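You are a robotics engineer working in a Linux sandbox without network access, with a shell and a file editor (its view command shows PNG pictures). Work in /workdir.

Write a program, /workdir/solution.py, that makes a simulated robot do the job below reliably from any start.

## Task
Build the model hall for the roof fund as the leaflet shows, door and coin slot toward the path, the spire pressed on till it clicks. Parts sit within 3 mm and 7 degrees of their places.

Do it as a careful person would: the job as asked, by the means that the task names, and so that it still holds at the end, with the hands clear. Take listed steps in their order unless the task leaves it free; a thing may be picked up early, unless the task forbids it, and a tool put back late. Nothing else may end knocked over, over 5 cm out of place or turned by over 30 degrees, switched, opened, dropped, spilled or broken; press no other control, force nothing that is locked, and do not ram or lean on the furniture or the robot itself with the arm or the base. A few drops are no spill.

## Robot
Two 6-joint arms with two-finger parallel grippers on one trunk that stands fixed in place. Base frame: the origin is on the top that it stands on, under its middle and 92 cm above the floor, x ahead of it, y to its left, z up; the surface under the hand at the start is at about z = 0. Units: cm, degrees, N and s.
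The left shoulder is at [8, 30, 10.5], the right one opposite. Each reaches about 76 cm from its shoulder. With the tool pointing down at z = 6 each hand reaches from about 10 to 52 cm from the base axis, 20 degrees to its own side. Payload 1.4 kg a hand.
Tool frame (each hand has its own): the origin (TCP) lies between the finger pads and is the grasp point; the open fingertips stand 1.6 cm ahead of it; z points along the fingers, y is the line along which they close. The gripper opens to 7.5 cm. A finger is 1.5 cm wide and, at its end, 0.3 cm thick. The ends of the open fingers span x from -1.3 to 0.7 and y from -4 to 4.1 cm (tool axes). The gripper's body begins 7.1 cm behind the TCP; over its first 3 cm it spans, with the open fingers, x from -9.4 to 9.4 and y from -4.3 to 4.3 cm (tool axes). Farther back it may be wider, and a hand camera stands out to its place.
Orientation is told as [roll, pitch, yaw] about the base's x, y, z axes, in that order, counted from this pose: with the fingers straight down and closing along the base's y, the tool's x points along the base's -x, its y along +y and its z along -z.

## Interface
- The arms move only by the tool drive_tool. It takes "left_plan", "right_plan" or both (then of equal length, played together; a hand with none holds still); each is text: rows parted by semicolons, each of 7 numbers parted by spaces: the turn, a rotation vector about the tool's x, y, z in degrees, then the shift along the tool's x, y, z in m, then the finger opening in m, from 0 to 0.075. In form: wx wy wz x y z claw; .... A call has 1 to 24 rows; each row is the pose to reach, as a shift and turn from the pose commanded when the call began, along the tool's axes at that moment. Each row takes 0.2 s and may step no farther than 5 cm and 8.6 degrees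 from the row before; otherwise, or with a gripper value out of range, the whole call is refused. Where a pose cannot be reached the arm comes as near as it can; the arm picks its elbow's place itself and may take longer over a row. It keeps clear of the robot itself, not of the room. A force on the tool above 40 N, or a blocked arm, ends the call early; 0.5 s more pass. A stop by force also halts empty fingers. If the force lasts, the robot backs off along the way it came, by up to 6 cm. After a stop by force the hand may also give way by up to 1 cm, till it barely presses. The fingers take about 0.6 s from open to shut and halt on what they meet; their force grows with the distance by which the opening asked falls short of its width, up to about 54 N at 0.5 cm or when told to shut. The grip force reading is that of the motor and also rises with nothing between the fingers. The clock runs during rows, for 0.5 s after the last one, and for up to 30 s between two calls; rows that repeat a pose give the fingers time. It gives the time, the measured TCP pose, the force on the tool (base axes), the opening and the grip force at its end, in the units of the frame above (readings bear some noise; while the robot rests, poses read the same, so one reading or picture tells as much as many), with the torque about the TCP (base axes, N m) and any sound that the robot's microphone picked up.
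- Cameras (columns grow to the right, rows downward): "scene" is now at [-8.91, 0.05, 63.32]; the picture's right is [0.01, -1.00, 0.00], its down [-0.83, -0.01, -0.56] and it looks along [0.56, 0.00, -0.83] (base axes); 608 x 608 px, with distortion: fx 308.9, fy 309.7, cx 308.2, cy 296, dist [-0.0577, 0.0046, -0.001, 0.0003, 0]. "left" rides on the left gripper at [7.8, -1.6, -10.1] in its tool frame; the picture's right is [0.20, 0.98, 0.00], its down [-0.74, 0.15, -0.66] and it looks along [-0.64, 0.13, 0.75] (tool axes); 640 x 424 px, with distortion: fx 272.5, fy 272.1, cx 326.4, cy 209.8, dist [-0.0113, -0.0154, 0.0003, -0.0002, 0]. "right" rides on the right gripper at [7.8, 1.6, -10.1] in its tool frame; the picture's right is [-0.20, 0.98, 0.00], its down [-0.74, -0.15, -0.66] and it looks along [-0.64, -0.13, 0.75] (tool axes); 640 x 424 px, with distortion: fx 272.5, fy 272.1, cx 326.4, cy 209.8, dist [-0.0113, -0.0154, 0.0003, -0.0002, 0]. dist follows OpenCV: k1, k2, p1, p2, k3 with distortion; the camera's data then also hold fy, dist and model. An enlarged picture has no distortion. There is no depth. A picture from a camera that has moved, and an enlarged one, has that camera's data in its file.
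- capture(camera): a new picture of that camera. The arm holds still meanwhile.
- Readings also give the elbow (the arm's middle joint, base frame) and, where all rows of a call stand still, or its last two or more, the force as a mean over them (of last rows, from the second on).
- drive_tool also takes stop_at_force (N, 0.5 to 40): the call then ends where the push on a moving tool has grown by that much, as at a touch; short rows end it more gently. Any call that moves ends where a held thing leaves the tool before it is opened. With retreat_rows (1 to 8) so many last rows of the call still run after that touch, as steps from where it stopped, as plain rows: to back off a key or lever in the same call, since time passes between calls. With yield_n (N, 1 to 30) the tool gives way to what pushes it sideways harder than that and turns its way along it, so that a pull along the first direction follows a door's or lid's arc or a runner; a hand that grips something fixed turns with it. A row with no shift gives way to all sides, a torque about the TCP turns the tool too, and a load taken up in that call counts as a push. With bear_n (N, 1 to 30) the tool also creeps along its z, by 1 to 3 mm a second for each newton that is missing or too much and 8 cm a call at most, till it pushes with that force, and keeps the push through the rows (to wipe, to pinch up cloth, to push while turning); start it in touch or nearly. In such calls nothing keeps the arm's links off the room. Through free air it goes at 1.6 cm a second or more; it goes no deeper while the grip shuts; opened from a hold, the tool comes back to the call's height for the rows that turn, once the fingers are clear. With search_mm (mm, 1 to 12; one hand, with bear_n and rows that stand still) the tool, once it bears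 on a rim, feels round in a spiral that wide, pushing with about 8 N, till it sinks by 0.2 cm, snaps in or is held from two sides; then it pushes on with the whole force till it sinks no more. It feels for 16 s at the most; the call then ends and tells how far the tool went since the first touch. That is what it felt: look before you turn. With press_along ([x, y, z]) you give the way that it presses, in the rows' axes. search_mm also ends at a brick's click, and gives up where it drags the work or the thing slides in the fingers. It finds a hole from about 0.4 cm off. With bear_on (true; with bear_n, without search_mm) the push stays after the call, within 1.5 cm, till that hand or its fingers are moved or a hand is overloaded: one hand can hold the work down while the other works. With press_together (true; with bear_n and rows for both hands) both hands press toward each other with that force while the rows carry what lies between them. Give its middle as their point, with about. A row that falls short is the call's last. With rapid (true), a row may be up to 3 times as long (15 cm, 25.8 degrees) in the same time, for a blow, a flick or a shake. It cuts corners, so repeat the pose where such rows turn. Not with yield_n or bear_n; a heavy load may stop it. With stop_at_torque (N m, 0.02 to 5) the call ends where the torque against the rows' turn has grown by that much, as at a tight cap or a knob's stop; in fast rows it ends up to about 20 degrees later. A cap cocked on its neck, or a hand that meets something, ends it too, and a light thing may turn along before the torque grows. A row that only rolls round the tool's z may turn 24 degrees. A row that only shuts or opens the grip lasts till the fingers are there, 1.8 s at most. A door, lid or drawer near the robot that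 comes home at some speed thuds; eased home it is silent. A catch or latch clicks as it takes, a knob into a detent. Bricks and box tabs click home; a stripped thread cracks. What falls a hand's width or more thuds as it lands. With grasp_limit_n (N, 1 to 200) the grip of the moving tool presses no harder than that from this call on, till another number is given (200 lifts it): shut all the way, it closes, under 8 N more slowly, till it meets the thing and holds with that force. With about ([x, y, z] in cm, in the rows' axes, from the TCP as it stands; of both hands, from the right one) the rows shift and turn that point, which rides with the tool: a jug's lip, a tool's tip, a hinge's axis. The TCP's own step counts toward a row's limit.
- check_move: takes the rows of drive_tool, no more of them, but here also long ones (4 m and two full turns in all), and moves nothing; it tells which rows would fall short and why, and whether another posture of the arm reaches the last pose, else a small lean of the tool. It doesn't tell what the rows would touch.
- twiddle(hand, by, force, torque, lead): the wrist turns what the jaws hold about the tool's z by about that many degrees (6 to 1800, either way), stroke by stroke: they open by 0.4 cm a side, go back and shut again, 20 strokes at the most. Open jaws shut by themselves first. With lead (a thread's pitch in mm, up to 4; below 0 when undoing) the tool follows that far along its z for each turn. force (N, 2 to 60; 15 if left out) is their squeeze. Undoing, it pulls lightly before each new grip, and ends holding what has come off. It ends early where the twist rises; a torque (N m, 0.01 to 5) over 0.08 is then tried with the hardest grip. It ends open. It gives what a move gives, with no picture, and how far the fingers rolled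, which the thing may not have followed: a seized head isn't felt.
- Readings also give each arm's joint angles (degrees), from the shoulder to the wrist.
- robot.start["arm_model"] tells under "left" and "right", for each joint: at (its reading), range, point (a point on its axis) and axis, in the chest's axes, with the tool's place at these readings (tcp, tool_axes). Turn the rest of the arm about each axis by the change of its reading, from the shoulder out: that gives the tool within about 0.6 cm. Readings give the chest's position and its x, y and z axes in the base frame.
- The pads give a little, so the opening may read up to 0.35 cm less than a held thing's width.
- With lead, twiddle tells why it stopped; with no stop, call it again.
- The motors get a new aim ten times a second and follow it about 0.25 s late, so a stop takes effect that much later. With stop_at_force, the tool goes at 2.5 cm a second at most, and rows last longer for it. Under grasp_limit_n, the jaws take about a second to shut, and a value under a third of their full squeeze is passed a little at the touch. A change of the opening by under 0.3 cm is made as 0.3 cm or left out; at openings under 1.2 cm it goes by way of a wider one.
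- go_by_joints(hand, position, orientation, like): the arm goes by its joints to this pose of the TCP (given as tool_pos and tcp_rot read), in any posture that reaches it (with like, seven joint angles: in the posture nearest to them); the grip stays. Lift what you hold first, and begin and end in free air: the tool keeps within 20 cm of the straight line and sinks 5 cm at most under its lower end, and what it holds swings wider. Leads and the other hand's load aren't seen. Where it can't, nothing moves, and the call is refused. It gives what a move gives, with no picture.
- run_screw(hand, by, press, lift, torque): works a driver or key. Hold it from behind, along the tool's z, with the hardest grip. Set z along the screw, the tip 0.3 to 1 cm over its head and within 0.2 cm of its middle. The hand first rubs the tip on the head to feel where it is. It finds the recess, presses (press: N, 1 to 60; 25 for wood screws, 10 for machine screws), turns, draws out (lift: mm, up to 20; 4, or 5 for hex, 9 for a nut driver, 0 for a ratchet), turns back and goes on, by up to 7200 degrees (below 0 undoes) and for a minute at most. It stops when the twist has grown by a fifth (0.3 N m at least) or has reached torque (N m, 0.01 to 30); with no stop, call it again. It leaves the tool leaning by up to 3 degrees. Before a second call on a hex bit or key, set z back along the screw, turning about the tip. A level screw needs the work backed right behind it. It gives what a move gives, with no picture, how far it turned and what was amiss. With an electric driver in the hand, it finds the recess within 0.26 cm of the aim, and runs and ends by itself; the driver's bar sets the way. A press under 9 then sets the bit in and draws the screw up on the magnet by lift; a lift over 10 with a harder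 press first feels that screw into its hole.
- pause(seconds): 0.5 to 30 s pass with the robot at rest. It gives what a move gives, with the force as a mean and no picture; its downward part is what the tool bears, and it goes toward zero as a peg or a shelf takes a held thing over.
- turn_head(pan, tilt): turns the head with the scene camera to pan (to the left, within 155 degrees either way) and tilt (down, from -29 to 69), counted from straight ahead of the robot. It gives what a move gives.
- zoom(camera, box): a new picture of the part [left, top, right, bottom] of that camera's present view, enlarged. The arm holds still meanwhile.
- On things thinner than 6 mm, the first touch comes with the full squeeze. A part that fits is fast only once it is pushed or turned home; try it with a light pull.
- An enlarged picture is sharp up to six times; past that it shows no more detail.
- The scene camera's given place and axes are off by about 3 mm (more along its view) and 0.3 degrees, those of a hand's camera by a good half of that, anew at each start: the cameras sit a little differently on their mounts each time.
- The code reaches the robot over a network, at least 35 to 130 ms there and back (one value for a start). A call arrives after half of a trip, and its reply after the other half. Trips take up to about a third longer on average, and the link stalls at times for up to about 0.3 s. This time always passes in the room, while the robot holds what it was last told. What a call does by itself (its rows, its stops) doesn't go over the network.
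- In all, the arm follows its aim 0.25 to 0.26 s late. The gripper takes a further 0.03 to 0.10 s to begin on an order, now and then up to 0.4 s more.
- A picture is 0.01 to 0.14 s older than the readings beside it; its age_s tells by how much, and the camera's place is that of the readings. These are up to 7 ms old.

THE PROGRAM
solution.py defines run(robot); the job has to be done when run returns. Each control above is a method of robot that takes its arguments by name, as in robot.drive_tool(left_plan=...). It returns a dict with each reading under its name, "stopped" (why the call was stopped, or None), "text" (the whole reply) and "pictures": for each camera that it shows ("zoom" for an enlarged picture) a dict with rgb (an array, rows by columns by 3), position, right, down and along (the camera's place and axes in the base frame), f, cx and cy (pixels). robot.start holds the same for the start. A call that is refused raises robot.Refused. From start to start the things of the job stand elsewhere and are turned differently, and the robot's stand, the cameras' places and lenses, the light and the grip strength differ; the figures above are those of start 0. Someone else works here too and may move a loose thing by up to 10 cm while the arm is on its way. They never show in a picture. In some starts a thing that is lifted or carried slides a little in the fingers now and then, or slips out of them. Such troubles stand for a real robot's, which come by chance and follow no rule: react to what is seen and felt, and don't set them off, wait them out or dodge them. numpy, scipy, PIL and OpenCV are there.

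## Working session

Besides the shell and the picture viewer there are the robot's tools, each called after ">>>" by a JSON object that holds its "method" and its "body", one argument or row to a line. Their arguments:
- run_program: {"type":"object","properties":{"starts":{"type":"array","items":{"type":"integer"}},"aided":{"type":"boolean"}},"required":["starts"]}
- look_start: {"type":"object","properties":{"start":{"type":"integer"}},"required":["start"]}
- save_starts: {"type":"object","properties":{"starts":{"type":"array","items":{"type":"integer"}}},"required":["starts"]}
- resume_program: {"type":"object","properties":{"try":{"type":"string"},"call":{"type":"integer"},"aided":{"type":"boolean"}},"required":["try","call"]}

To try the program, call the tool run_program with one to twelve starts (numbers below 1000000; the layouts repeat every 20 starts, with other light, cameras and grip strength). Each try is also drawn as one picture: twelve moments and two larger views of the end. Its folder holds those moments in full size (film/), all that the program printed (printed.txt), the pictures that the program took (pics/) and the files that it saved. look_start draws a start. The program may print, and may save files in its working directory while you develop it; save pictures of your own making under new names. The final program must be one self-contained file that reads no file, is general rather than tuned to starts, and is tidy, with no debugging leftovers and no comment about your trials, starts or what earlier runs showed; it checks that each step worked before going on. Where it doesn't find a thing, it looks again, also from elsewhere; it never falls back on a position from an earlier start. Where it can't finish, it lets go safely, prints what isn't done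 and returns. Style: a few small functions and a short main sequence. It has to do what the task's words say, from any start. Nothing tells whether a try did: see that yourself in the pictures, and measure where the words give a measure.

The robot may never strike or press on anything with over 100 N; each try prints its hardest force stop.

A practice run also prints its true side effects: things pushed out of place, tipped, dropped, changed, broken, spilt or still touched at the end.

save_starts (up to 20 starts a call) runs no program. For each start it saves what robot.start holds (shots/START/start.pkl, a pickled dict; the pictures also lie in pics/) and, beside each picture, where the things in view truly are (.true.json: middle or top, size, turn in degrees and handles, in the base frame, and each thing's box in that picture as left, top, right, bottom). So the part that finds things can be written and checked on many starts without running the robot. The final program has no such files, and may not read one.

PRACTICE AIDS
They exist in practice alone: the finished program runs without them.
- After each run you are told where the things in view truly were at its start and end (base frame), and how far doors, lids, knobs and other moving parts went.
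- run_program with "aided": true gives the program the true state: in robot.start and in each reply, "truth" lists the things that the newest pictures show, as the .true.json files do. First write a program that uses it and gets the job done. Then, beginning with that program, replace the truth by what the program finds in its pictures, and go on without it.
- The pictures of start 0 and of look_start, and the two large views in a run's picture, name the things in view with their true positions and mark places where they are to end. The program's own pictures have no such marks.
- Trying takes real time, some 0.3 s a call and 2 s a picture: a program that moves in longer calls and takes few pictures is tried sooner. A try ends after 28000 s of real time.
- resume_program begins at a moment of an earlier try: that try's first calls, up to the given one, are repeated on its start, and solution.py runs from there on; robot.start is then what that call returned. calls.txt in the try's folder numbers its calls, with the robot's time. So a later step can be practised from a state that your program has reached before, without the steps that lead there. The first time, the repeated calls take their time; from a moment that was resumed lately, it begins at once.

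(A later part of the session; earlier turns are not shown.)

>>> {"method": "run_program", "body": {
  "starts": [4,1,29,31,23,26,27,28,30,32]
}}

```text
start 4: the program ran to its end; ended at 1499 s after 824 calls; force stops 0; side effects: none; picture: runs/015_start4/film.png
truly, at the start (base frame, cm): corner post middle [23.8, -4.8, 6.0], turned -90.0 degrees; corner post middle [23.8, -10.3, 6.0], turned -90.0 degrees; corner post middle [29.3, -4.8, 6.0], turned -90.0 degrees; corner post middle [29.3, -10.3, 6.0], turned -90.0 degrees; door wall middle [23.8, 30.2, 5.3], turned -90.0 degrees; long window wall middle [29.8, 30.2, 5.3], turned -90.0 degrees; short window wall middle [35.8, 26.2, 5.3], turned -90.0 degrees; short window wall middle [35.8, 35.7, 5.3], turned -90.0 degrees; model roof middle [44.3, -10.3, 5.2], turned -90.0 degrees; bell tower middle [45.8, 36.2, 4.4], turned -90.0 degrees; chimney middle [45.8, 24.2, 3.8], turned -90.0 degrees; door step middle [45.8, 16.2, 2.8], turned -90.0 degrees; lawn sign middle [23.8, -16.8, 4.7], turned -90.0 degrees; model tree middle [30.3, -16.8, 5.6], turned -90.0 degrees; spire middle [45.8, 30.2, 4.0], turned -90.0 degrees; dinner bun middle [49.0, -29.5, 2.2]
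truly, at the end (base frame, cm): corner post middle [28.3, 15.6, 6.6], turned -90.0 degrees; corner post middle [28.3, 4.6, 6.6], turned 0.0 degrees; door wall middle [28.2, 10.2, 7.3], turned -90.0 degrees; model roof middle [32.0, 10.0, 13.0], turned -90.0 degrees; bell tower middle [32.1, 10.0, 17.6], turned -90.0 degrees; chimney middle [34.6, 4.8, 15.8], turned -90.0 degrees; door step middle [26.4, 10.2, 4.3], turned -90.0 degrees; lawn sign middle [23.8, 3.5, 5.2], turned -90.0 degrees; model tree middle [23.8, 16.7, 6.1], turned -22.0 degrees; spire middle [32.1, 10.0, 21.0], turned -120.0 degrees; measuring cup middle [33.9, 53.0, 3.0], turned 110.0 degrees; dinner bun middle [49.1, -39.1, 2.4]; dinner bun middle [49.0, -29.5, 2.2]; soup bowl middle [49.5, 51.0, 2.7], turned 90.0 degrees; baking sheet middle [55.0, -34.0, 1.0], turned 180.0 degrees; dinner bun middle [61.2, -38.9, 2.3]

start 1: the program ran to its end; ended at 1598 s after 838 calls; force stops 0; side effects: none; picture: runs/015_start1/film.png
truly, at the start (base frame, cm): corner post middle [23.8, -19.8, 6.0], turned -90.0 degrees; corner post middle [23.8, -25.3, 6.0], turned -90.0 degrees; corner post middle [29.3, -19.8, 6.0], turned -90.0 degrees; corner post middle [29.3, -25.3, 6.0], turned -90.0 degrees; door wall middle [23.8, 15.2, 5.3], turned -90.0 degrees; long window wall middle [29.8, 15.2, 5.3], turned -90.0 degrees; short window wall middle [35.8, 11.2, 5.3], turned -90.0 degrees; short window wall middle [35.8, 20.7, 5.3], turned -90.0 degrees; model roof middle [44.3, -25.3, 5.2], turned -90.0 degrees; bell tower middle [45.8, 21.2, 4.4], turned -90.0 degrees; chimney middle [45.8, 9.2, 3.8], turned -90.0 degrees; door step middle [45.8, 1.2, 2.8], turned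 -90.0 degrees; lawn sign middle [23.8, -31.8, 4.7], turned -90.0 degrees; model tree middle [30.3, -31.8, 5.6], turned -90.0 degrees; spire middle [45.8, 15.2, 4.0], turned -90.0 degrees; measuring cup middle [33.9, 38.0, 3.0], turned 110.0 degrees
truly, at the end (base frame, cm): corner post middle [28.2, -10.3, 6.6], turned 0.0 degrees; corner post middle [28.2, 0.7, 6.6], turned -90.0 degrees; corner post middle [35.4, -10.3, 6.6], turned 90.0 degrees; door wall middle [28.1, -4.8, 7.3], turned -90.0 degrees; short window wall middle [31.8, -10.3, 7.3], turned -180.0 degrees; model roof middle [31.9, -4.8, 13.0], turned -90.0 degrees; bell tower middle [31.9, -4.8, 17.6], turned -180.0 degrees; chimney middle [34.5, -10.0, 15.8], turned -180.0 degrees; door step middle [26.3, -4.8, 4.3], turned -90.0 degrees; lawn sign middle [23.8, -31.8, 4.7], turned -90.0 degrees; model tree middle [23.7, 1.8, 6.1], turned -34.0 degrees; spire middle [31.9, -4.8, 21.0], turned -121.0 degrees; measuring cup middle [33.9, 38.0, 3.0], turned 110.0 degrees; dinner bun middle [49.0, -44.5, 2.2]; lawn base middle [29.3, -4.8, 3.0], turned -90.0 degrees; soup bowl middle [49.5, 36.0, 2.7], turned 90.0 degrees
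truly, parts that move: kitchen scale tare button slides from 0 (shut) to 2 (open) mm: -0 at the start, -0 to -0 on the way, -0 at the end
Trying anew: the door wall is not where it was
Trying anew: the fingers did not close on the sign
Trying anew: the fingers did not close on the sign
Trying anew: the fingers did not close on the sign
Trying anew: the sign is not where it was
Trying anew: the sign is not where it was
^^^^^^^^^^^^^^^^^^^^^^^^^^^^^^^^^^^^^^^^^^^^^^
  File "solution.py", line 1514, in build
    raise Trouble(f"the {seat.kind} could not be built in")
<run_path>.Trouble: the sign could not be built in

start 29: the program ran to its end; ended at 1270 s after 700 calls; force stops 0; side effects: none; picture: runs/015_start29/film.png
truly, at the start (base frame, cm): corner post middle [18.8, -4.8, 6.0], turned -90.0 degrees; corner post middle [18.8, -10.3, 6.0], turned -90.0 degrees; corner post middle [24.3, -4.8, 6.0], turned -90.0 degrees; corner post middle [24.3, -10.3, 6.0], turned -90.0 degrees; door wall middle [18.8, 30.2, 5.3], turned -90.0 degrees; long window wall middle [24.8, 30.2, 5.3], turned -90.0 degrees; short window wall middle [30.8, 26.2, 5.3], turned -90.0 degrees; short window wall middle [30.8, 35.7, 5.3], turned -90.0 degrees; model roof middle [39.3, -10.3, 5.2], turned -90.0 degrees; bell tower middle [40.8, 36.2, 4.4], turned -90.0 degrees; chimney middle [40.8, 24.2, 3.8], turned -90.0 degrees; door step middle [40.8, 16.2, 2.8], turned -90.0 degrees; lawn sign middle [18.8, -16.8, 4.7], turned -90.0 degrees; model tree middle [25.3, -16.8, 5.6], turned -90.0 degrees; spire middle [40.8, 30.2, 4.0], turned -90.0 degrees; dinner bun middle [44.0, -29.5, 2.2]
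truly, at the end (base frame, cm): corner post middle [23.2, 4.7, 6.6], turned 0.0 degrees; corner post middle [23.2, 15.7, 6.6], turned -90.0 degrees; door wall middle [23.0, 10.2, 7.3], turned -90.0 degrees; model roof middle [26.8, 10.1, 13.0], turned -90.0 degrees; bell tower middle [26.9, 10.1, 17.6], turned 180.0 degrees; chimney middle [29.4, 4.9, 15.8], turned -179.0 degrees; door step middle [21.3, 10.2, 4.3], turned -90.0 degrees; lawn sign middle [18.8, -16.8, 4.7], turned -90.0 degrees; model tree middle [25.3, -16.8, 5.6], turned -90.0 degrees; spire middle [26.9, 10.1, 21.0], turned -149.0 degrees; dinner bun middle [44.0, -29.5, 2.2]; lawn base middle [24.3, 10.2, 3.0], turned -90.0 degrees; hall model board middle [31.8, 10.2, 1.7], turned -90.0 degrees; dinner bun middle [44.1, -39.1, 2.4]; baking sheet middle [50.0, -34.0, 1.0], turned 180.0 degrees; dinner bun middle [56.2, -38.9, 2.3]
Trying anew: the hand camera does not show what it should
Trying anew: the hand camera does not show what it should
Trying anew: the hand camera does not show what it should
Trying anew: the hand camera does not show what it should
Trying anew: the hand camera does not show what it should
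^^^^^^^^^^^^^^^^^^^^^^^^^^^^^^^^^^^^^^^^^^^^^^
  File "solution.py", line 1514, in build
    raise Trouble(f"the {seat.kind} could not be built in")
<run_path>.Trouble: the tree could not be built in

start 31: the program ran to its end; ended at 756 s after 438 calls; force stops 0; side effects: none; picture: runs/015_start31/film.png
truly, at the start (base frame, cm): corner post middle [18.8, 0.2, 6.0], turned -90.0 degrees; corner post middle [18.8, -5.3, 6.0], turned -90.0 degrees; corner post middle [24.3, 0.2, 6.0], turned -90.0 degrees; corner post middle [24.3, -5.3, 6.0], turned -90.0 degrees; door wall middle [18.8, 35.2, 5.3], turned -90.0 degrees; long window wall middle [24.8, 35.2, 5.3], turned -90.0 degrees; short window wall middle [30.8, 31.2, 5.3], turned -90.0 degrees; short window wall middle [30.8, 40.7, 5.3], turned -90.0 degrees; model roof middle [39.3, -5.3, 5.2], turned -90.0 degrees; bell tower middle [40.8, 41.2, 4.4], turned -90.0 degrees; chimney middle [40.8, 29.2, 3.8], turned -90.0 degrees; door step middle [40.8, 21.2, 2.8], turned -90.0 degrees; lawn sign middle [18.8, -11.8, 4.7], turned -90.0 degrees; model tree middle [25.3, -11.8, 5.6], turned -90.0 degrees; spire middle [40.8, 35.2, 4.0], turned -90.0 degrees; dinner bun middle [44.1, -34.1, 2.4]
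truly, at the end (base frame, cm): corner post middle [30.5, 9.7, 6.6], turned 90.0 degrees; corner post middle [23.2, 9.7, 6.6], turned 0.0 degrees; corner post middle [30.5, 20.8, 6.6], turned 180.0 degrees; corner post middle [23.2, 20.8, 6.6], turned -90.0 degrees; door wall middle [17.1, 39.5, 3.0], turned -89.0 degrees; long window wall middle [30.5, 15.3, 7.3], turned 90.0 degrees; short window wall middle [26.9, 9.7, 7.3], turned 1.0 degrees; short window wall middle [26.9, 20.8, 7.3], turned 180.0 degrees; model roof middle [39.3, -5.3, 5.2], turned -90.0 degrees; bell tower middle [40.8, 41.2, 4.4], turned -90.0 degrees; chimney middle [40.8, 29.2, 3.8], turned -90.0 degrees; door step middle [40.8, 21.2, 2.8], turned -90.0 degrees; lawn sign middle [18.8, -11.8, 4.7], turned -90.0 degrees; model tree middle [25.3, -11.8, 5.6], turned -90.0 degrees; spire middle [40.8, 35.2, 4.0], turned -90.0 degrees; measuring cup middle [28.9, 58.0, 3.0], turned 110.0 degrees
Trying anew: the door wall sticks on its way in
Trying anew: the door wall is not seen in the fingers
Trying anew: the door wall is not seen in the fingers
Trying anew: the door wall was put back
Trying anew: no door wall was found
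Trying anew: no door wall was found
Trying anew: no door wall was found
Trying anew: no door wall was found
^^^^^^^^^^^^^^^^^^^^^^^^^^^^^^^^^^^^^^^^^
  File "solution.py", line 1514, in build
    raise Trouble(f"the {seat.kind} could not be built in")
<run_path>.Trouble: the door wall could not be built in

start 23: the program ran to its end; ended at 1213 s after 620 calls; force stops 0; side effects: none; picture: runs/015_start23/film.png
truly, at the start (base frame, cm): corner post middle [23.8, -19.8, 6.0], turned -90.0 degrees; corner post middle [23.8, -25.3, 6.0], turned -90.0 degrees; corner post middle [29.3, -19.8, 6.0], turned -90.0 degrees; corner post middle [29.3, -25.3, 6.0], turned -90.0 degrees; door wall middle [23.8, 15.2, 5.3], turned -90.0 degrees; long window wall middle [29.8, 15.2, 5.3], turned -90.0 degrees; short window wall middle [35.8, 11.2, 5.3], turned -90.0 degrees; short window wall middle [35.8, 20.7, 5.3], turned -90.0 degrees; model roof middle [44.3, -25.3, 5.2], turned -90.0 degrees; bell tower middle [45.8, 21.2, 4.4], turned -90.0 degrees; chimney middle [45.8, 9.2, 3.8], turned -90.0 degrees; door step middle [45.8, 1.2, 2.8], turned -90.0 degrees; lawn sign middle [23.8, -31.8, 4.7], turned -90.0 degrees; model tree middle [30.3, -31.8, 5.6], turned -90.0 degrees; spire middle [45.8, 15.2, 4.0], turned -90.0 degrees; measuring cup middle [33.9, 38.0, 3.0], turned 110.0 degrees
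truly, at the end (base frame, cm): corner post middle [35.4, 0.7, 6.6], turned -180.0 degrees; corner post middle [35.4, -10.3, 6.6], turned 91.0 degrees; corner post middle [28.2, 0.7, 6.6], turned -90.0 degrees; corner post middle [28.2, -10.3, 6.6], turned 0.0 degrees; door wall middle [18.4, 15.7, 1.7], turned -91.0 degrees; long window wall middle [35.4, -4.7, 7.3], turned -90.0 degrees; short window wall middle [31.7, -10.3, 7.3], turned -180.0 degrees; short window wall middle [31.7, 0.7, 7.3], turned 1.0 degrees; model roof middle [44.3, -25.3, 5.2], turned -90.0 degrees; bell tower middle [45.8, 21.2, 4.4], turned -90.0 degrees; chimney middle [45.8, 9.2, 3.8], turned -90.0 degrees; door step middle [45.8, 1.2, 2.8], turned -90.0 degrees; lawn sign middle [23.8, -31.8, 4.7], turned -90.0 degrees; model tree middle [30.3, -31.8, 5.6], turned -90.0 degrees; spire middle [45.8, 15.2, 4.0], turned -90.0 degrees; measuring cup middle [33.9, 38.0, 3.0], turned 110.0 degrees
Trying anew: a pose is out of reach
Trying anew: a pose is out of reach
Trying anew: the door wall did not go into its place
Trying anew: the door wall was put back
Trying anew: no door wall was found
Trying anew: no door wall was found
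Trying anew: no door wall was found
Trying anew: no door wall was found
^^^^^^^^^^^^^^^^^^^^^^^^^^^^^^^^^^^^^^^^^
  File "solution.py", line 1514, in build
    raise Trouble(f"the {seat.kind} could not be built in")
<run_path>.Trouble: the door wall could not be built in

start 26: the program ran to its end; ended at 1415 s after 793 calls; force stops 0; side effects: none; picture: runs/015_start26/film.png
truly, at the start (base frame, cm): corner post middle [23.8, -9.8, 6.0], turned -90.0 degrees; corner post middle [23.8, -15.3, 6.0], turned -90.0 degrees; corner post middle [29.3, -9.8, 6.0], turned -90.0 degrees; corner post middle [29.3, -15.3, 6.0], turned -90.0 degrees; door wall middle [23.8, 25.2, 5.3], turned -90.0 degrees; long window wall middle [29.8, 25.2, 5.3], turned -90.0 degrees; short window wall middle [35.8, 21.2, 5.3], turned -90.0 degrees; short window wall middle [35.8, 30.7, 5.3], turned -90.0 degrees; model roof middle [44.3, -15.3, 5.2], turned -90.0 degrees; bell tower middle [45.8, 31.2, 4.4], turned -90.0 degrees; chimney middle [45.8, 19.2, 3.8], turned -90.0 degrees; door step middle [45.8, 11.2, 2.8], turned -90.0 degrees; lawn sign middle [23.8, -21.8, 4.7], turned -90.0 degrees; model tree middle [30.3, -21.8, 5.6], turned -90.0 degrees; spire middle [45.8, 25.2, 4.0], turned -90.0 degrees; dinner bun middle [49.0, -34.5, 2.2]
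truly, at the end (base frame, cm): corner post middle [28.2, 10.7, 6.6], turned -90.0 degrees; corner post middle [28.2, -0.4, 6.6], turned 0.0 degrees; door wall middle [28.0, 5.2, 7.3], turned -90.0 degrees; model roof middle [31.7, 5.2, 13.0], turned -90.0 degrees; bell tower middle [31.8, 5.2, 17.6], turned -180.0 degrees; chimney middle [34.3, 0.0, 15.8], turned -179.0 degrees; door step middle [26.2, 5.2, 4.3], turned -90.0 degrees; lawn sign middle [23.7, -1.4, 5.2], turned -90.0 degrees; model tree middle [23.7, 11.7, 6.1], turned -50.0 degrees; spire middle [31.8, 5.2, 21.0], turned -150.0 degrees; measuring cup middle [33.9, 48.0, 3.0], turned 110.0 degrees; soup bowl middle [49.5, 46.0, 2.7], turned 90.0 degrees; dinner bun middle [49.1, -44.1, 2.4]; dinner bun middle [49.0, -34.5, 2.2]; baking sheet middle [55.0, -39.0, 1.0], turned 180.0 degrees; dinner bun middle [61.2, -43.9, 2.3]
truly, parts that move: kitchen scale tare button slides from 0 (shut) to 2 (open) mm: -0 at the start, -0 to -0 on the way, -0 at the end

start 27: the program ran to its end; ended at 1604 s after 860 calls; force stops 0; side effects: none; picture: runs/015_start27/film.png
truly, at the start (base frame, cm): corner post middle [23.8, -9.8, 6.0], turned -90.0 degrees; corner post middle [23.8, -15.3, 6.0], turned -90.0 degrees; corner post middle [29.3, -9.8, 6.0], turned -90.0 degrees; corner post middle [29.3, -15.3, 6.0], turned -90.0 degrees; door wall middle [23.8, 25.2, 5.3], turned -90.0 degrees; long window wall middle [29.8, 25.2, 5.3], turned -90.0 degrees; short window wall middle [35.8, 21.2, 5.3], turned -90.0 degrees; short window wall middle [35.8, 30.7, 5.3], turned -90.0 degrees; model roof middle [44.3, -15.3, 5.2], turned -90.0 degrees; bell tower middle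 [45.8, 31.2, 4.4], turned -90.0 degrees; chimney middle [45.8, 19.2, 3.8], turned -90.0 degrees; door step middle [45.8, 11.2, 2.8], turned -90.0 degrees; lawn sign middle [23.8, -21.8, 4.7], turned -90.0 degrees; model tree middle [30.3, -21.8, 5.6], turned -90.0 degrees; spire middle [45.8, 25.2, 4.0], turned -90.0 degrees; dinner bun middle [49.0, -34.5, 2.2]
truly, at the end (base frame, cm): corner post middle [28.2, 10.7, 6.6], turned -90.0 degrees; corner post middle [28.2, -0.3, 6.6], turned 0.0 degrees; door wall middle [28.0, 5.2, 7.3], turned -90.0 degrees; model roof middle [31.8, 5.3, 13.0], turned -90.0 degrees; bell tower middle [31.8, 5.2, 17.6], turned 90.0 degrees; chimney middle [34.4, 0.1, 15.8], turned -180.0 degrees; door step middle [26.3, 5.3, 4.3], turned -91.0 degrees; lawn sign middle [23.7, -1.4, 5.2], turned -90.0 degrees; model tree middle [23.7, 11.8, 6.1], turned -50.0 degrees; spire middle [31.8, 5.2, 21.0], turned -149.0 degrees; measuring cup middle [33.9, 48.0, 3.0], turned 110.0 degrees; dinner bun middle [49.1, -44.1, 2.4]; soup bowl middle [49.5, 46.0, 2.7], turned 90.0 degrees; dinner bun middle [49.0, -34.5, 2.2]; baking sheet middle [55.0, -39.0, 1.0], turned 180.0 degrees; dinner bun middle [61.2, -43.9, 2.3]
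truly, parts that move: kitchen scale tare button slides from 0 (shut) to 2 (open) mm: -0 at the start, -0 to -0 on the way, -0 at the end

start 28: the program ran to its end; ended at 1596 s after 860 calls; force stops 0; side effects: none; picture: runs/015_start28/film.png
truly, at the start (base frame, cm): corner post middle [23.8, -9.8, 6.0], turned -90.0 degrees; corner post middle [23.8, -15.3, 6.0], turned -90.0 degrees; corner post middle [29.3, -9.8, 6.0], turned -90.0 degrees; corner post middle [29.3, -15.3, 6.0], turned -90.0 degrees; door wall middle [23.8, 25.2, 5.3], turned -90.0 degrees; long window wall middle [29.8, 25.2, 5.3], turned -90.0 degrees; short window wall middle [35.8, 21.2, 5.3], turned -90.0 degrees; short window wall middle [35.8, 30.7, 5.3], turned -90.0 degrees; model roof middle [44.3, -15.3, 5.2], turned -90.0 degrees; bell tower middle [45.8, 31.2, 4.4], turned -90.0 degrees; chimney middle [45.8, 19.2, 3.8], turned -90.0 degrees; door step middle [45.8, 11.2, 2.8], turned -90.0 degrees; lawn sign middle [23.8, -21.8, 4.7], turned -90.0 degrees; model tree middle [30.3, -21.8, 5.6], turned -90.0 degrees; spire middle [45.8, 25.2, 4.0], turned -90.0 degrees; dinner bun middle [49.0, -34.5, 2.2]
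truly, at the end (base frame, cm): corner post middle [28.3, -0.4, 6.6], turned 0.0 degrees; corner post middle [28.3, 10.6, 6.6], turned -90.0 degrees; door wall middle [28.2, 5.1, 7.3], turned -90.0 degrees; model roof middle [31.9, 5.2, 13.0], turned -90.0 degrees; bell tower middle [31.9, 5.2, 17.6], turned 90.0 degrees; chimney middle [34.5, 0.0, 15.8], turned -180.0 degrees; door step middle [26.4, 5.2, 4.3], turned -90.0 degrees; lawn sign middle [23.8, -21.8, 4.7], turned -90.0 degrees; model tree middle [23.8, 11.7, 6.1], turned -51.0 degrees; spire middle [31.9, 5.2, 21.0], turned -150.0 degrees; measuring cup middle [33.9, 48.0, 3.0], turned 110.0 degrees; dinner bun middle [49.1, -44.1, 2.4]; soup bowl middle [49.5, 46.0, 2.7], turned 90.0 degrees; dinner bun middle [49.0, -34.5, 2.2]; baking sheet middle [55.0, -39.0, 1.0], turned 180.0 degrees; dinner bun middle [61.2, -43.9, 2.3]
truly, parts that move: kitchen scale tare button slides from 0 (shut) to 2 (open) mm: -0 at the start, -0 to -0 on the way, -0 at the end
Trying anew: the tree does not sit in its place
Trying anew: no tree was found
Trying anew: no tree was found
Trying anew: no tree was found
Trying anew: no tree was found
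^^^^^^^^^^^^^^^^^^^^^^^^^^^^^^^^^^^^^^^^^^^^^^
  File "solution.py", line 1514, in build
    raise Trouble(f"the {seat.kind} could not be built in")
<run_path>.Trouble: the tree could not be built in

start 30: the program ran to its end; ended at 1222 s after 700 calls; force stops 0; side effects: none; picture: runs/015_start30/film.png
truly, at the start (base frame, cm): corner post middle [23.8, -9.8, 6.0], turned -90.0 degrees; corner post middle [23.8, -15.3, 6.0], turned -90.0 degrees; corner post middle [29.3, -9.8, 6.0], turned -90.0 degrees; corner post middle [29.3, -15.3, 6.0], turned -90.0 degrees; door wall middle [23.8, 25.2, 5.3], turned -90.0 degrees; long window wall middle [29.8, 25.2, 5.3], turned -90.0 degrees; short window wall middle [35.8, 21.2, 5.3], turned -90.0 degrees; short window wall middle [35.8, 30.7, 5.3], turned -90.0 degrees; model roof middle [44.3, -15.3, 5.2], turned -90.0 degrees; bell tower middle [45.8, 31.2, 4.4], turned -90.0 degrees; chimney middle [45.8, 19.2, 3.8], turned -90.0 degrees; door step middle [45.8, 11.2, 2.8], turned -90.0 degrees; lawn sign middle [23.8, -21.8, 4.7], turned -90.0 degrees; model tree middle [30.3, -21.8, 5.6], turned -90.0 degrees; spire middle [45.8, 25.2, 4.0], turned -90.0 degrees; dinner bun middle [49.0, -34.5, 2.2]
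truly, at the end (base frame, cm): corner post middle [28.2, 10.7, 6.6], turned -90.0 degrees; corner post middle [28.2, -0.3, 6.6], turned 0.0 degrees; door wall middle [28.0, 5.3, 7.3], turned -90.0 degrees; model roof middle [31.8, 5.2, 13.0], turned -90.0 degrees; bell tower middle [31.8, 5.2, 17.6], turned 90.0 degrees; chimney middle [34.4, 0.1, 15.8], turned -180.0 degrees; door step middle [26.3, 5.2, 4.3], turned -90.0 degrees; lawn sign middle [23.7, -1.4, 5.2], turned -90.0 degrees; model tree middle [23.7, 11.8, 6.1], turned -50.0 degrees; spire middle [31.8, 5.2, 21.0], turned -149.0 degrees; measuring cup middle [33.9, 48.0, 3.0], turned 110.0 degrees; soup bowl middle [49.5, 46.0, 2.7], turned 90.0 degrees; dinner bun middle [49.1, -44.1, 2.4]; dinner bun middle [49.0, -34.5, 2.2]; baking sheet middle [55.0, -39.0, 1.0], turned 180.0 degrees; star cookie mould middle [63.0, 41.0, 1.1], turned 90.0 degrees
truly, parts that move: kitchen scale tare button slides from 0 (shut) to 2 (open) mm: -0 at the start, -0 to -0 on the way, -0 at the end

start 32: the program ran to its end; ended at 1451 s after 818 calls; force stops 0; side effects: none; picture: runs/015_start32/film.png
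truly, at the start (base frame, cm): corner post middle [23.8, -9.8, 6.0], turned -90.0 degrees; corner post middle [23.8, -15.3, 6.0], turned -90.0 degrees; corner post middle [29.3, -9.8, 6.0], turned -90.0 degrees; corner post middle [29.3, -15.3, 6.0], turned -90.0 degrees; door wall middle [23.8, 25.2, 5.3], turned -90.0 degrees; long window wall middle [29.8, 25.2, 5.3], turned -90.0 degrees; short window wall middle [35.8, 21.2, 5.3], turned -90.0 degrees; short window wall middle [35.8, 30.7, 5.3], turned -90.0 degrees; model roof middle [44.3, -15.3, 5.2], turned -90.0 degrees; bell tower middle [45.8, 31.2, 4.4], turned -90.0 degrees; chimney middle [45.8, 19.2, 3.8], turned -90.0 degrees; door step middle [45.8, 11.2, 2.8], turned -90.0 degrees; lawn sign middle [23.8, -21.8, 4.7], turned -90.0 degrees; model tree middle [30.3, -21.8, 5.6], turned -90.0 degrees; spire middle [45.8, 25.2, 4.0], turned -90.0 degrees; dinner bun middle [49.0, -34.5, 2.2]
truly, at the end (base frame, cm): corner post middle [28.2, 10.7, 6.6], turned -90.0 degrees; corner post middle [28.2, -0.4, 6.6], turned 0.0 degrees; door wall middle [28.3, 5.2, 7.3], turned 90.0 degrees; model roof middle [31.9, 5.2, 13.0], turned -90.0 degrees; bell tower middle [31.9, 5.2, 17.6], turned -180.0 degrees; chimney middle [34.5, 0.0, 15.8], turned -180.0 degrees; door step middle [26.3, 5.2, 4.3], turned -89.0 degrees; lawn sign middle [23.7, -1.5, 5.2], turned -91.0 degrees; model tree middle [23.7, 11.7, 6.1], turned -51.0 degrees; spire middle [31.9, 5.2, 21.0], turned -149.0 degrees; measuring cup middle [33.9, 48.0, 3.0], turned 110.0 degrees; dinner bun middle [49.1, -44.1, 2.4]; dinner bun middle [49.0, -34.5, 2.2]; soup bowl middle [49.5, 46.0, 2.7], turned 90.0 degrees; baking sheet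 middle [55.0, -39.0, 1.0], turned 180.0 degrees; dinner bun middle [61.2, -43.9, 2.3]
truly, parts that move: kitchen scale tare button slides from 0 (shut) to 2 (open) mm: -0 at the start, -0 to -0 on the way, -0 at the end
Trying anew: the door wall is not where it was
```

```bash
cd /workdir; python3 sm.py 015 4 1 29 31 23 26 27 28 30 32 | cut -c1-330
```

```text
== 015_start4
54 S0 t=79 | ent111 [-0.02 -0.01 -1.32] n4 [1.43] | post 0.97 [-0. -0. -0.] | ent215 [ 0.03  0.02 -1.26] n9 [1.23] | post 0.97 [ 0.   -0.01  0.03]
305 S2 t=325 | ent399 [-0.03  0.02 -1.38] n15 [1.45] | post 0.95 [-0.01 -0.   -0.04]
   451 SLID held post 0.88 [ 0.07  0.01  0.17 -0.22 -0.    0.01] | post 0.91 [ 0.01 -0.02  0.05]
593 S5 t=595 | ent651 [-0.18  0.05 -1.6 ] n1 [1.54] | short wall 0.87 [-0.02  0.01  0.14]
673 S6 t=654 | ent743 [-0.    0.07 -1.59] n4 [1.53] | long wall 0.87 [-0.02  0.03  0.13]
765 S7 t=723 | ent834 [-0.21  0.12 -1.37] n4 [1.37] | door wall 0.82 [-0.04  0.03  0.15]
   946 SLID held step 0.85 [-0.12 -0.06  0.2   0.11 -0.69 -0.01]
   968 SLID held step 0.82 [ 0.12  0.05 -0.19 -0.08  0.59 -0.03] | ent1004 [ 0.1  -0.01 -0.4 ] n13 [0.39] | step 0.96 [ 0.01  0.04 -0.05]
1018 S9 t=943 loc1051:0.00 | roof 0.94 [ 0.09 -0.07  0.05]
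1097 S10 t=1014 | ROOF 0.91 [ 0.02 -0.05 -0.05]
   1139 SLID held chimney 0.83 [-0.08  0.04  0.13  0.16  0.21 -0.09] | ent1203 [-0.05  0.02 -0.94] n15 [1.01] | chimney 0.85 [ 0.01 -0.02 -0.02]
1213 S11 t=1128 | ent1274 [-0.08 -0.01 -0.97] n4 [0.94] | tower 0.81 [ 0.02 -0.02  0.02]
1284 S12 t=1187 | ROOF 0.89 [ 0.05 -0.08  0.03] loc1324:0.00 | ent1364 [-0.03  0.   -0.79] n4 [0.1, 0.13, 0.11] click@16 | spire 0.84 [ 0.   -0.01  0.08]
1392 S13 t=1302 | ROOF 0.90 [ 0.15 -0.11 -0.11]
   1474 SLID held tree 0.77 [ 0.03 -0.   -0.02 -0.58 -3.43  0.08] | tree 0.62 [ 0.02 -0.   -0.13]
1498 S14 t=1418 | sign 0.96 [ 0.06 -0.02 -0.03] | ROOF 0.89 [ 0.15 -0.11 -0.14] 
   cpu 93 1498 S14 t=1418 | si
== 015_start1
112 S1 t=133 | ent163 [ 0.05 -0.02 -1.39] n1 [1.42] | post 0.96 [0.02 0.01 0.01]
   619 TROUBLE the door wall is not where it was | door wall 0.86 [-0.05  0.01  0.18]
717 S8 t=648 | step 0.71 [ 0.18 -0.03  0.04] | step 0.95 [-0.01  0.01 -0.08]
829 S9 t=754 loc854:0.00
   861 SLID held roof 0.96 [ 0.19  0.    0.4  -0.01  0.12 -0.11] | roof 0.97 [0.06 0.01 0.07]
911 S10 t=827 | ROOF 0.91 [ 0.03 -0.02 -0.15] | chimney 0.87 [-0.06 -0.02 -0.  ]
1089 S12 t=980 | ROOF 0.90 [0.05 0.   0.24] loc1122:0.00 click@10 | spire 0.78 [ 0.01 -0.02  0.06]
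1196 S13 t=1086 | ROOF 0.90 [ 0.07 -0.01  0.2 ]
   1259 SLID held tree 0.76 [-0.02 -0.    0.03  0.52 -3.4  -0.08] | tree 0.67 [ 0.01  0.01 -0.08]
   1321 TROUBLE the fingers did not close on the sign | ROOF 0.90 [ 0.06 -0.01  0.2 ]
   1372 TROUBLE the fingers did not close on the sign | ROOF 0.90 [ 0.06 -0.01  0.2 ]
   1423 TROUBLE the fingers did not close on the sign | ROOF 0.91 [ 0.06 -0.01  0.21]
   1467 TROUBLE the sign is not where it was | ROOF 0.90 [ 0.06 -0.01  0.21]
   1502 TROUBLE the sign is not where it was
   1503 TROUBLE ^^^^^^
  File "solution.py", line 1514, in build
    raise Trouble(f"the {seat.kind} could not be built in")
<run_path>.Trouble: the sign could not be built in
 
   cpu 85    1503 TROUBLE ^^^^
== 015_start29
54 S0 t=80 | ent136 [ 0.01  0.02 -1.37] n9 [1.43] | post 0.95 [ 0.01 -0.01 -0.01]
   337 SLID held post 0.88 [ 0.1   0.01  0.23 -0.16  0.12  0.01] | post 0.95 [ 0.    0.01 -0.01]
   507 SLID held short wall 0.89 [ 0.22 -0.04  0.28 -0.19 -0.4  -0.02]
   514 SLID held short wall 0.97 [-0.01  0.04  0.32  0.13 -0.77  0.02] | short wall 0.86 [ 0.01 -0.03  0.14]
   595 SLID held long wall 0.86 [ 0.19 -0.04  0.13 -0.31 -1.42  0.07]
   602 SLID held long wall 0.93 [-0.06  0.04  0.18  0.07  0.64 -0.06] | long wall 0.82 [ 0.02  0.   -0.27] | (head) long wall 0.94 [-0.05  0.05 -0.  ]
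715 S8 t=665 | step 0.75 [ 0.08 -0.18  0.  ] | step 0.94 [-0.02 -0.   -0.08]
922 S10 t=851 | ROOF 0.89 [-0.04 -0.04 -0.25] | chimney 0.81 [ 0.    0.02 -0.04]
   1047 SLID held tower 0.87 [ 0.09 -0.01  0.28 -0.02 -0.89  0.04]
   1061 SLID held tower 0.82 [ 0.09 -0.04 -0.14 -0.23  0.96 -0.18] | tower 0.83 [ 0.05  0.   -0.03]
1076 S12 t=983 | ROOF 0.88 [-0.01 -0.09 -0.21] loc1108:0.00 click@16 | spire 0.80 [ 0.01 -0.01  0.07]
1193 S13 t=1100 | ROOF 0.90 [ 0.01 -0.11 -0.21] loc1205:0.56 loc1209:0.33
   1211 TROUBLE the hand camera does not show what it should | ROOF 0.90 [ 0.02 -0.11 -0.22] loc1224:0.53
   1226 TROUBLE the hand camera does not show what it should | ROOF 0.89 [ 0.02 -0.11 -0.23] loc1239:0.54
   1241 TROUBLE the hand camera does not show what it should | ROOF 0.89 [ 0.02 -0.11 -0.23] loc1254:0.48
   1256 TROUBLE the hand camera does not show what it should | ROOF 0.90 [ 0.02 -0.11 -0.23] loc1269:0.44
   1271 TROUBLE the hand camera does not show what it should
   1272 TROUBLE ^^^^^^
  File "solution.py", line 1514, in build
    raise Trouble(f"the {seat.kind} could not be built in")
<run_path>.Trouble: the tree could not be built in
 
   cpu 68    1272 TROUBLE ^^^^
== 015_start31
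   82 SLID held post 0.92 [-0.1   0.04  0.12  0.06  0.38 -0.08] | post 0.97 [0.01 0.01 0.  ]
   151 SLID held post 0.90 [-0.09  0.06  0.1   0.45  0.51  0.13] | post 0.96 [0.02 0.02 0.02]
   227 SLID held post 0.91 [-0.31  0.15  0.19 -0.04 -3.94 -0.01] | post 0.94 [0.01 0.   0.05]
   297 SLID held post 0.91 [-0.31  0.14  0.18 -0.3  -4.15  0.03] | post 0.96 [-0.01 -0.02  0.02]
   381 SLID held short wall 0.80 [-0.42  0.12 -0.07 -0.76 -2.82  0.02]
   388 SLID held short wall 0.97 [-0.11  0.04  0.1   0.25  0.19  0.01] | short wall 0.89 [-0.   -0.    0.06]
   502 SLID held short wall 0.93 [-0.42  0.13 -0.18 -1.22 -3.19 -0.17]
   509 SLID held short wall 0.97 [-0.06  0.04  0.14  0.14  0.43 -0.13] | short wall 0.90 [ 0.02 -0.03  0.18]
   615 SLID held long wall 0.82 [-0.21  0.06  0.08 -1.14 -2.97  0.63]
   626 SLID held long wall 0.94 [-0.05  0.06  0.21 -0.05  0.35 -0.32] | long wall 0.86 [0.01 0.02 0.15]
   706 SLID held door wall 0.63 [ 0.28 -0.15  0.18 -0.21  1.2  -0.07]
   713 SLID held door wall 0.62 [-0.75  0.18 -0.61  0.66  5.62 -0.1 ]
   727 SLID held door wall 0.61 [ 0.12 -0.01 -0.18 -0.31 -1.55 -0.15]
   756 SLID held door wall 0.51 [ 0.2  -0.06  0.37 -0.37  3.73  0.22] | ent757 [ 0.1  -0.1  -0.87] n7 [0.03, 0.23, 0.5] low3.40 loc790:0.60 low3.41
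   793 TROUBLE held: the door wall sticks on its way in
   799 SLID held door wall 0.36 [ 0.52  0.04  0.27  0.17 -6.2   0.08]
   800 TROUBLE held: the door wall is not seen in the fingers
   807 TROUBLE held: the door wall is not seen in the fingers
   822 TROUBLE the door wall was put back
   833 TROUBLE no door wall was found
   837 TROUBLE no door wall was found
   841 TROUBLE no door wall was found
   845 TROUBLE no door wall was found
   846 TROUBLE ^
  File "solution.py", line 1514, in build
    raise Trouble(f"the {seat.kind} could not be built in")
<run_path>.Trouble: the door wall could not be built in
 
   cpu 35    846 TROUBLE ^
  F
== 015_start23
389 S4 t=370 | ent471 [-0.18  0.15 -1.59] n6 [1.64] | short wall 0.84 [-0.01  0.05  0.01]
   536 SLID held short wall 0.70 [-0.19 -0.06  0.04  0.52 -1.61  0.04]
   543 SLID held short wall 0.82 [-0.17 -0.03 -0.15  1.15 -4.45 -0.12]
   557 SLID held short wall 0.85 [-0.18 -0.02 -0.18 -0.39  1.97  0.23]
   568 SLID held short wall 0.96 [-0.12 -0.01 -0.13 -0.24  1.24  0.11] | short wall 0.86 [-0.01  0.01  0.  ]
614 S6 t=581 | ent698 [-0.26 -0.06 -2.09] n6 [1.99] | long wall 0.79 [ 0.    0.04 -0.09]
   771 TROUBLE held: a pose is out of reach
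   777 SLID held door wall 0.61 [ 0.06  0.04 -0.14 -0.06  0.22 -0.11]
   778 TROUBLE held: a pose is out of reach
   803 SLID held door wall 0.57 [-0.06 -0.01  0.23 -0.31  0.92 -0.17]
   813 SLID held door wall 0.61 [ 0.8   0.22  0.11  0.17 -1.65 -0.48]
   823 SLID held door wall 0.64 [-0.06  0.    0.05 -0.5   2.25  0.09]
   834 SLID held door wall 0.57 [-1.41 -0.06 -0.52  0.58 -3.25  0.43] | ent855 [-0.1   0.01  0.08] n13 [-0.2, -0.19, 0.13]
   861 SLID held door wall 0.67 [ 0.2   0.02  0.04 -0.76  2.69  0.41]
   872 SLID held door wall 0.58 [ 0.52  0.08 -0.02 -0.83  4.93  0.37]
   883 SLID held door wall 0.61 [-0.66 -0.1  -0.08  1.87 -7.27 -0.41]
   895 SLID held door wall 0.66 [ 0.35  0.04  0.08 -1.65  4.34  0.45]
   907 SLID held door wall 0.61 [ 0.12  0.04  0.05 -0.7   2.15  0.06] | ent925 [-0.11 -0.35 -0.04] n25 [0.06, 0.14, 0.24]
   932 SLID held door wall 0.67 [-0.65 -0.1  -0.11  2.4  -8.26 -0.72]
   943 SLID held door wall 0.67 [ 0.26  0.03  0.04 -1.31  3.26  0.42]
   952 SLID held door wall 0.65 [-0.24 -0.04 -0.03  1.57 -3.27 -0.3 ]
   975 SLID held door wall 0.70 [ 0.23  0.04  0.07 -1.34  3.99  0.33]
   995 SLID held door wall 0.59 [ 0.22  0.05  0.02 -0.51  2.99  0.02] | ent996 [-0.07 -0.48 -0.18] n37 [0.12, 0.19, 0.26]
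   1003 SLID held door wall 0.63 [-0.48 -0.09 -0.13  2.19 -6.57 -0.25]
   1015 SLID held door wall 0.66 [ 0.34  0.04 -0.01 -1.56  3.23  0.44]
   1027 SLID held door wall 0.55 [-0.24 -0.02 -0.01  0.6  -1.94 -0.53]
   1069 SLID held door wall 0.71 [-0.13  0.01  0.1   0.36 -1.08 -0.61] | ent1070 [-0.12 -0.16 -0.05] n54 [0.07, 0.14, 0.29]
   1076 SLID held door wall 0.62 [ 0.29  0.03  0.05 -0.82  3.63  0.51]
   1088 SLID held door wall 0.62 [-0.39 -0.07 -0.2   1.75 -5.96 -0.14]
   1100 SLID held door wall 0.65 [ 0.34  0.05  0.07 -1.66  4.43  0.49]
   1112 SLID held door wall 0.70 [-0.33 -0.03 -0.09  1.45 -4.53 -0.69]
   1124 SLID held door wall 0.67 [ 0.32  0.03  0.11 -1.46  4.14  0.62]
   1142 SLID held door wall 0.55 [ 0.22  0.05  0.04 -0.84  4.31  0.13] | ent1143 [-0.06 -0.19 -0.28] n67 [-0.0, 0.39, 0.36]
   1147 TROUBLE held: the door wall did not go into its place
   1162 TROUBLE the door wall was put back
   1171 TROUBLE no door wall was found
   1175 TROUBLE no door wall was found
   1179 TROUBLE no door wall was found
   1183 TROUBLE no door wall was found
   1184 TROUBLE ^
  File "solution.py", line 1514, in build
    raise Trouble(f"the {seat.kind} could not be built in")
<run_path>.Trouble: the door wall could not be built in
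 
   cpu 42    1184 TROUBLE ^
  
== 015_start26
54 S0 t=81 | ent110 [-0.    0.02 -1.36] n2 [1.4] | post 0.93 [ 0.01 -0.01  0.  ] | ent186 [ 0.02  0.03 -1.35] n6 [1.4] | post 0.98 [0.01 0.   0.05]
   470 SLID held short wall 0.90 [ 0.01  0.04  0.21 -0.91 -4.21  0.12] | short wall 0.84 [-0.   -0.01  0.18]
   648 SLID held long wall 0.88 [-0.1   0.03  0.02 -0.83 -2.23  0.15] | ent692 [-0.07  0.04 -1.86] n5 [1.77] | long wall 0.81 [-0.01  0.02 -0.12]
805 S8 t=745 | step 0.74 [-0.03 -0.06  0.04] | step 0.92 [-0.03 -0.02 -0.08]
931 S9 t=852 loc959:0.00 | roof 0.93 [0.03 0.12 0.09]
1016 S10 t=933 | ROOF 0.91 [ 0.06  0.04 -0.19] | chimney 0.81 [-0.    0.01 -0.02]
1134 S11 t=1035 loc1160:0.60 | ent1207 [-0.09  0.04 -1.  ] n6 [0.98] | tower 0.81 [ 0.01 -0.    0.  ]
1217 S12 t=1108 | ROOF 0.90 [-0.16  0.27 -0.41] loc1251:0.00 click@22 | spire 0.80 [0.01 0.   0.08]
1321 S13 t=1214 | ROOF 0.90 [-0.08  0.05 -0.15] | ent1373 [ 0.27  0.02 -1.68] n0 [0.24, 0.28, 1.72] | tree 0.66 [ 0.03 -0.   -0.13]
   1409 SLID held sign 0.90 [ 0.01  0.17  0.01 -0.47 -0.4   0.03] | ent1439 [ 0.01 -0.06 -0.02] n4 [0.05, 0.06, 0.07] | ent1469 [-0.05  0.03 -0.01] n7 [0.04, 0.04, 0.05] | sign 0.93 [ 0.08 -0.01 -0.01] | ROOF 0.91 [-0.08  0.06 -0.17] 
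   cpu 93    1409 SLID held si
== 015_start27
59 S0 t=90 | ent123 [ 0.02 -0.04 -1.36] n3 [1.44] | post 0.95 [ 0.02 -0.    0.08] | ent197 [ 0.02  0.02 -1.33] n3 [1.42] strayed post@202 | post 0.90 [0.02 0.01 0.08]
   477 SLID held short wall 0.88 [-0.16  0.06  0.11 -0.53 -2.46  0.02] | short wall 0.84 [-0.01 -0.    0.02]
   646 SLID held long wall 0.85 [-0.15  0.06  0.15 -0.52 -1.27  0.07] | long wall 0.86 [0.01 0.02 0.13]
   769 SLID held door wall 0.85 [-0.12  0.06  0.13 -0.42 -0.98  0.22] | door wall 0.83 [-0.05  0.01  0.16]
808 S8 t=768 | step 0.76 [ 0.15 -0.1   0.02] | step 0.89 [-0.    0.04 -0.07]
936 S9 t=881 loc964:0.00 | roof 0.94 [-0.04  0.07  0.09]
1043 S10 t=987 | ROOF 0.93 [-0.07  0.03  0.05] | chimney 0.81 [ 0.02  0.02 -0.03]
1150 S11 t=1086 | ent1231 [-0.    0.07 -1.  ] n9 [1.04] | tower 0.80 [ 0.05  0.   -0.08]
1241 S12 t=1174 | ROOF 0.91 [-0.05  0.04  0.28] loc1275:0.00 click@10 | spire 0.76 [ 0.01 -0.1   0.09]
1372 S13 t=1304 | ROOF 0.86 [-0.03  0.04  0.36] | ent1468 [ 0.02  0.01 -0.09] n8 [0.24, 0.24, 0.27] | ent1528 [ 0.27 -0.05 -1.35] n20 [1.39] | tree 0.57 [-0.01  0.   -0.05]
1542 S14 t=1487 | sign 0.95 [ 0.06 -0.   -0.02] | ROOF 0.86 [-0.03  0.05  0.44] 
   cpu 101 1542 S14 t=1487 | si
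== 015_start28
59 S0 t=89 | ent118 [ 0.    0.03 -1.37] n0 [1.49] | post 0.95 [ 0.03 -0.    0.02]
291 S3 t=300 | ent342 [-0.03 -0.01 -1.34] n0 [1.49] | post 0.95 [-0.02 -0.01  0.  ]
   383 SLID held short wall 0.90 [-0.18  0.07  0.07 -1.02 -3.29  0.01] | short wall 0.85 [ 0.01 -0.01  0.19]
   632 SLID held long wall 0.84 [-0.24  0.08  0.13 -1.24 -2.7   0.31]
   639 SLID held long wall 0.94 [-0.04  0.04  0.17  0.12  0.33 -0.12] | long wall 0.83 [ 0.02  0.   -0.11]
   755 SLID held door wall 0.91 [-0.12  0.06  0.12 -0.27 -0.89  0.31] | door wall 0.87 [-0.02  0.01  0.18]
809 S8 t=739 | step 0.74 [ 0.12 -0.03  0.16] strayed step@881
   923 SLID held step 0.85 [-0.27  0.16  0.44 -0.34 -1.25 -0.15] | ent947 [ 0.   -0.08  0.01] n3 [0.13, 0.18, 0.26] | ent987 [-0.05 -0.07  0.  ] n8 [0.18, 0.18, 0.23] | ent1056 [ 0.14 -0.09  0.04] n23 [0.13, 0.15, 0.25]
   1123 SLID held step 0.82 [ 0.17 -0.08 -0.25  0.13  0.33  0.1 ] | ent1124 [-0.3  -0.06 -0.42] n38 [0.21, 0.6] | step 0.95 [ 0.03  0.03 -0.  ]
   1168 SLID held roof 0.89 [ 0.12  0.01  0.28  0.24 -0.06  0.05] | roof 0.86 [ 0.02 -0.06  0.16]
1222 S10 t=1167 | ROOF 0.91 [-0.05  0.09 -0.11] | chimney 0.81 [ 0.02  0.02 -0.02]
1432 S12 t=1355 | ROOF 0.90 [-0.03  0.08 -0.01] loc1465:0.00 click@13 | spire 0.51 [-0.   -0.03  0.15]
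1525 S13 t=1449 | ROOF 0.86 [-0.02  0.06  0.04]
   1575 SLID held tree 0.70 [ 0.05  0.05 -0.14  0.21  0.14 -0.05]
   1624 SLID held tree 0.67 [ 0.07  0.04 -0.13 -0.25 -0.39  0.04] | ent1625 [ 0.14  0.01 -1.55] n17 [1.74] | tree 0.55 [ 0.02 -0.   -0.08] | (head) tree 0.45 [-0.03  0.01 -0.  ]
   1639 TROUBLE held: the tree does not sit in its place
   1640 TROUBLE the tree does not sit in its place | ROOF 0.86 [-0.02  0.07  0.03]
   1645 TROUBLE no tree was found | ROOF 0.87 [-0.02  0.07  0.04]
   1650 TROUBLE no tree was found | ROOF 0.87 [-0.02  0.07  0.04]
   1655 TROUBLE no tree was found | ROOF 0.86 [-0.02  0.07  0.05]
   1660 TROUBLE no tree was found
   1661 TROUBLE ^^^^^^
  File "solution.py", line 1514, in build
    raise Trouble(f"the {seat.kind} could not be built in")
<run_path>.Trouble: the tree could not be built in
 
   cpu 80    1661 TROUBLE ^^^^
== 015_start30
54 S0 t=83 | ent111 [-0.01  0.01 -1.34] n3 [1.38] | post 0.95 [-0.   -0.01  0.  ] | ent176 [ 0.02  0.03 -1.35] n3 [1.45] | post 0.98 [-0.    0.01  0.03]
186 S1 t=219 | ent253 [ 0.01 -0.   -1.35] n4 [1.45] | post 0.94 [ 0.01  0.02 -0.  ]
516 S5 t=527 | ent580 [-0.19  0.24 -1.44] n3 [1.48] | short wall 0.88 [-0.    0.05 -0.03]
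   647 SLID held long wall 0.90 [-0.05  0.02  0.17  0.18  0.41  0.17] | long wall 0.77 [0.02 0.06 0.05]
735 S8 t=698 | step 0.64 [ 0.01 -0.07 -0.1 ] | step 0.92 [-0.03  0.02 -0.06]
857 S9 t=800 loc879:0.00 | roof 0.92 [-0.03  0.09  0.09]
925 S10 t=862 | ROOF 0.92 [-0.03 -0.03 -0.28] | ent992 [-0.03 -0.03 -0.95] n2 [1.06] | chimney 0.81 [-0.    0.03 -0.04]
1065 S12 t=982 | ROOF 0.91 [-0.06  0.02 -0.21] loc1098:0.00 click@19 | spire 0.77 [0.   0.01 0.1 ]
1178 S13 t=1100 | ROOF 0.90 [-0.05  0.01 -0.14]
   1225 SLID held tree 0.70 [ 0.05  0.01 -0.08 -0.72  1.88  0.11] | ent1226 [-0.15  0.04 -1.52] n0 [1.51] | tree 0.68 [ 0.02 -0.01 -0.08]
   1284 SLID held sign 0.96 [ 0.01 -0.01  0.01  0.06 -2.07 -0.13] | sign 0.97 [ 0.05 -0.02 -0.02] | ROOF 0.91 [-0.02  0.03  0.04] 
   cpu 93    1284 SLID held si
== 015_start32
59 S0 t=88 | ent125 [-0.01  0.   -1.09] n4 [1.16] | post 0.95 [ 0.01 -0.02  0.01] | post 0.94 [ 0.03 -0.   -0.02]
302 S2 t=311 | ent377 [-0.03  0.01 -1.18] n8 [1.23] | post 0.97 [ 0.01 -0.02 -0.03]
391 S3 t=393 | ent453 [-0.04  0.   -1.18] n4 [1.25] | post 0.95 [-0.    0.02  0.01]
656 S6 t=619 | ent720 [-0.07  0.09 -1.23] n2 [1.28] | long wall 0.83 [ 0.03  0.   -0.2 ]
742 S7 t=686 strayed door wall@747
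   751 TROUBLE the door wall is not where it was
   794 SLID held door wall 0.80 [ 0.09 -0.06 -0.35 -0.4  -0.79  0.06]
   819 SLID held door wall 0.82 [-0.01 -0.01  0.36  0.85  2.    0.32] | door wall 0.64 [0.01 0.02 0.05]
863 S8 t=790 | step 0.72 [ 0.11 -0.    0.09] strayed step@928 | ent977 [-0.    0.01 -0.5 ] n3 [0.59] | step 0.91 [ 0.01  0.01 -0.05]
1076 S10 t=983 | ROOF 0.91 [0.   0.08 0.21]
   1165 SLID held chimney 0.82 [ 0.1  -0.03 -0.15 -0.31 -1.32 -0.03] | chimney 0.81 [ 0.03  0.03 -0.05]
1272 S12 t=1156 | ROOF 0.90 [0.   0.08 0.28] loc1304:0.00 click@19 | spire 0.76 [-0.01  0.02  0.13]
1382 S13 t=1260 | ROOF 0.91 [0.03 0.04 0.17] | ent1478 [ 0.23 -0.03 -1.55] n12 [0.23, 0.33, 1.77] strayed tree@1483 | tree 0.65 [ 0.02  0.   -0.1 ]
1490 S14 t=1378 | ent1556 [ 0.22 -0.05 -1.03] n4 [1.1] | sign 0.96 [ 0.05 -0.03 -0.01] | ROOF 0.91 [0.03 0.03 0.09] 
   cpu 102 1490 S14 t=1378 | en
```

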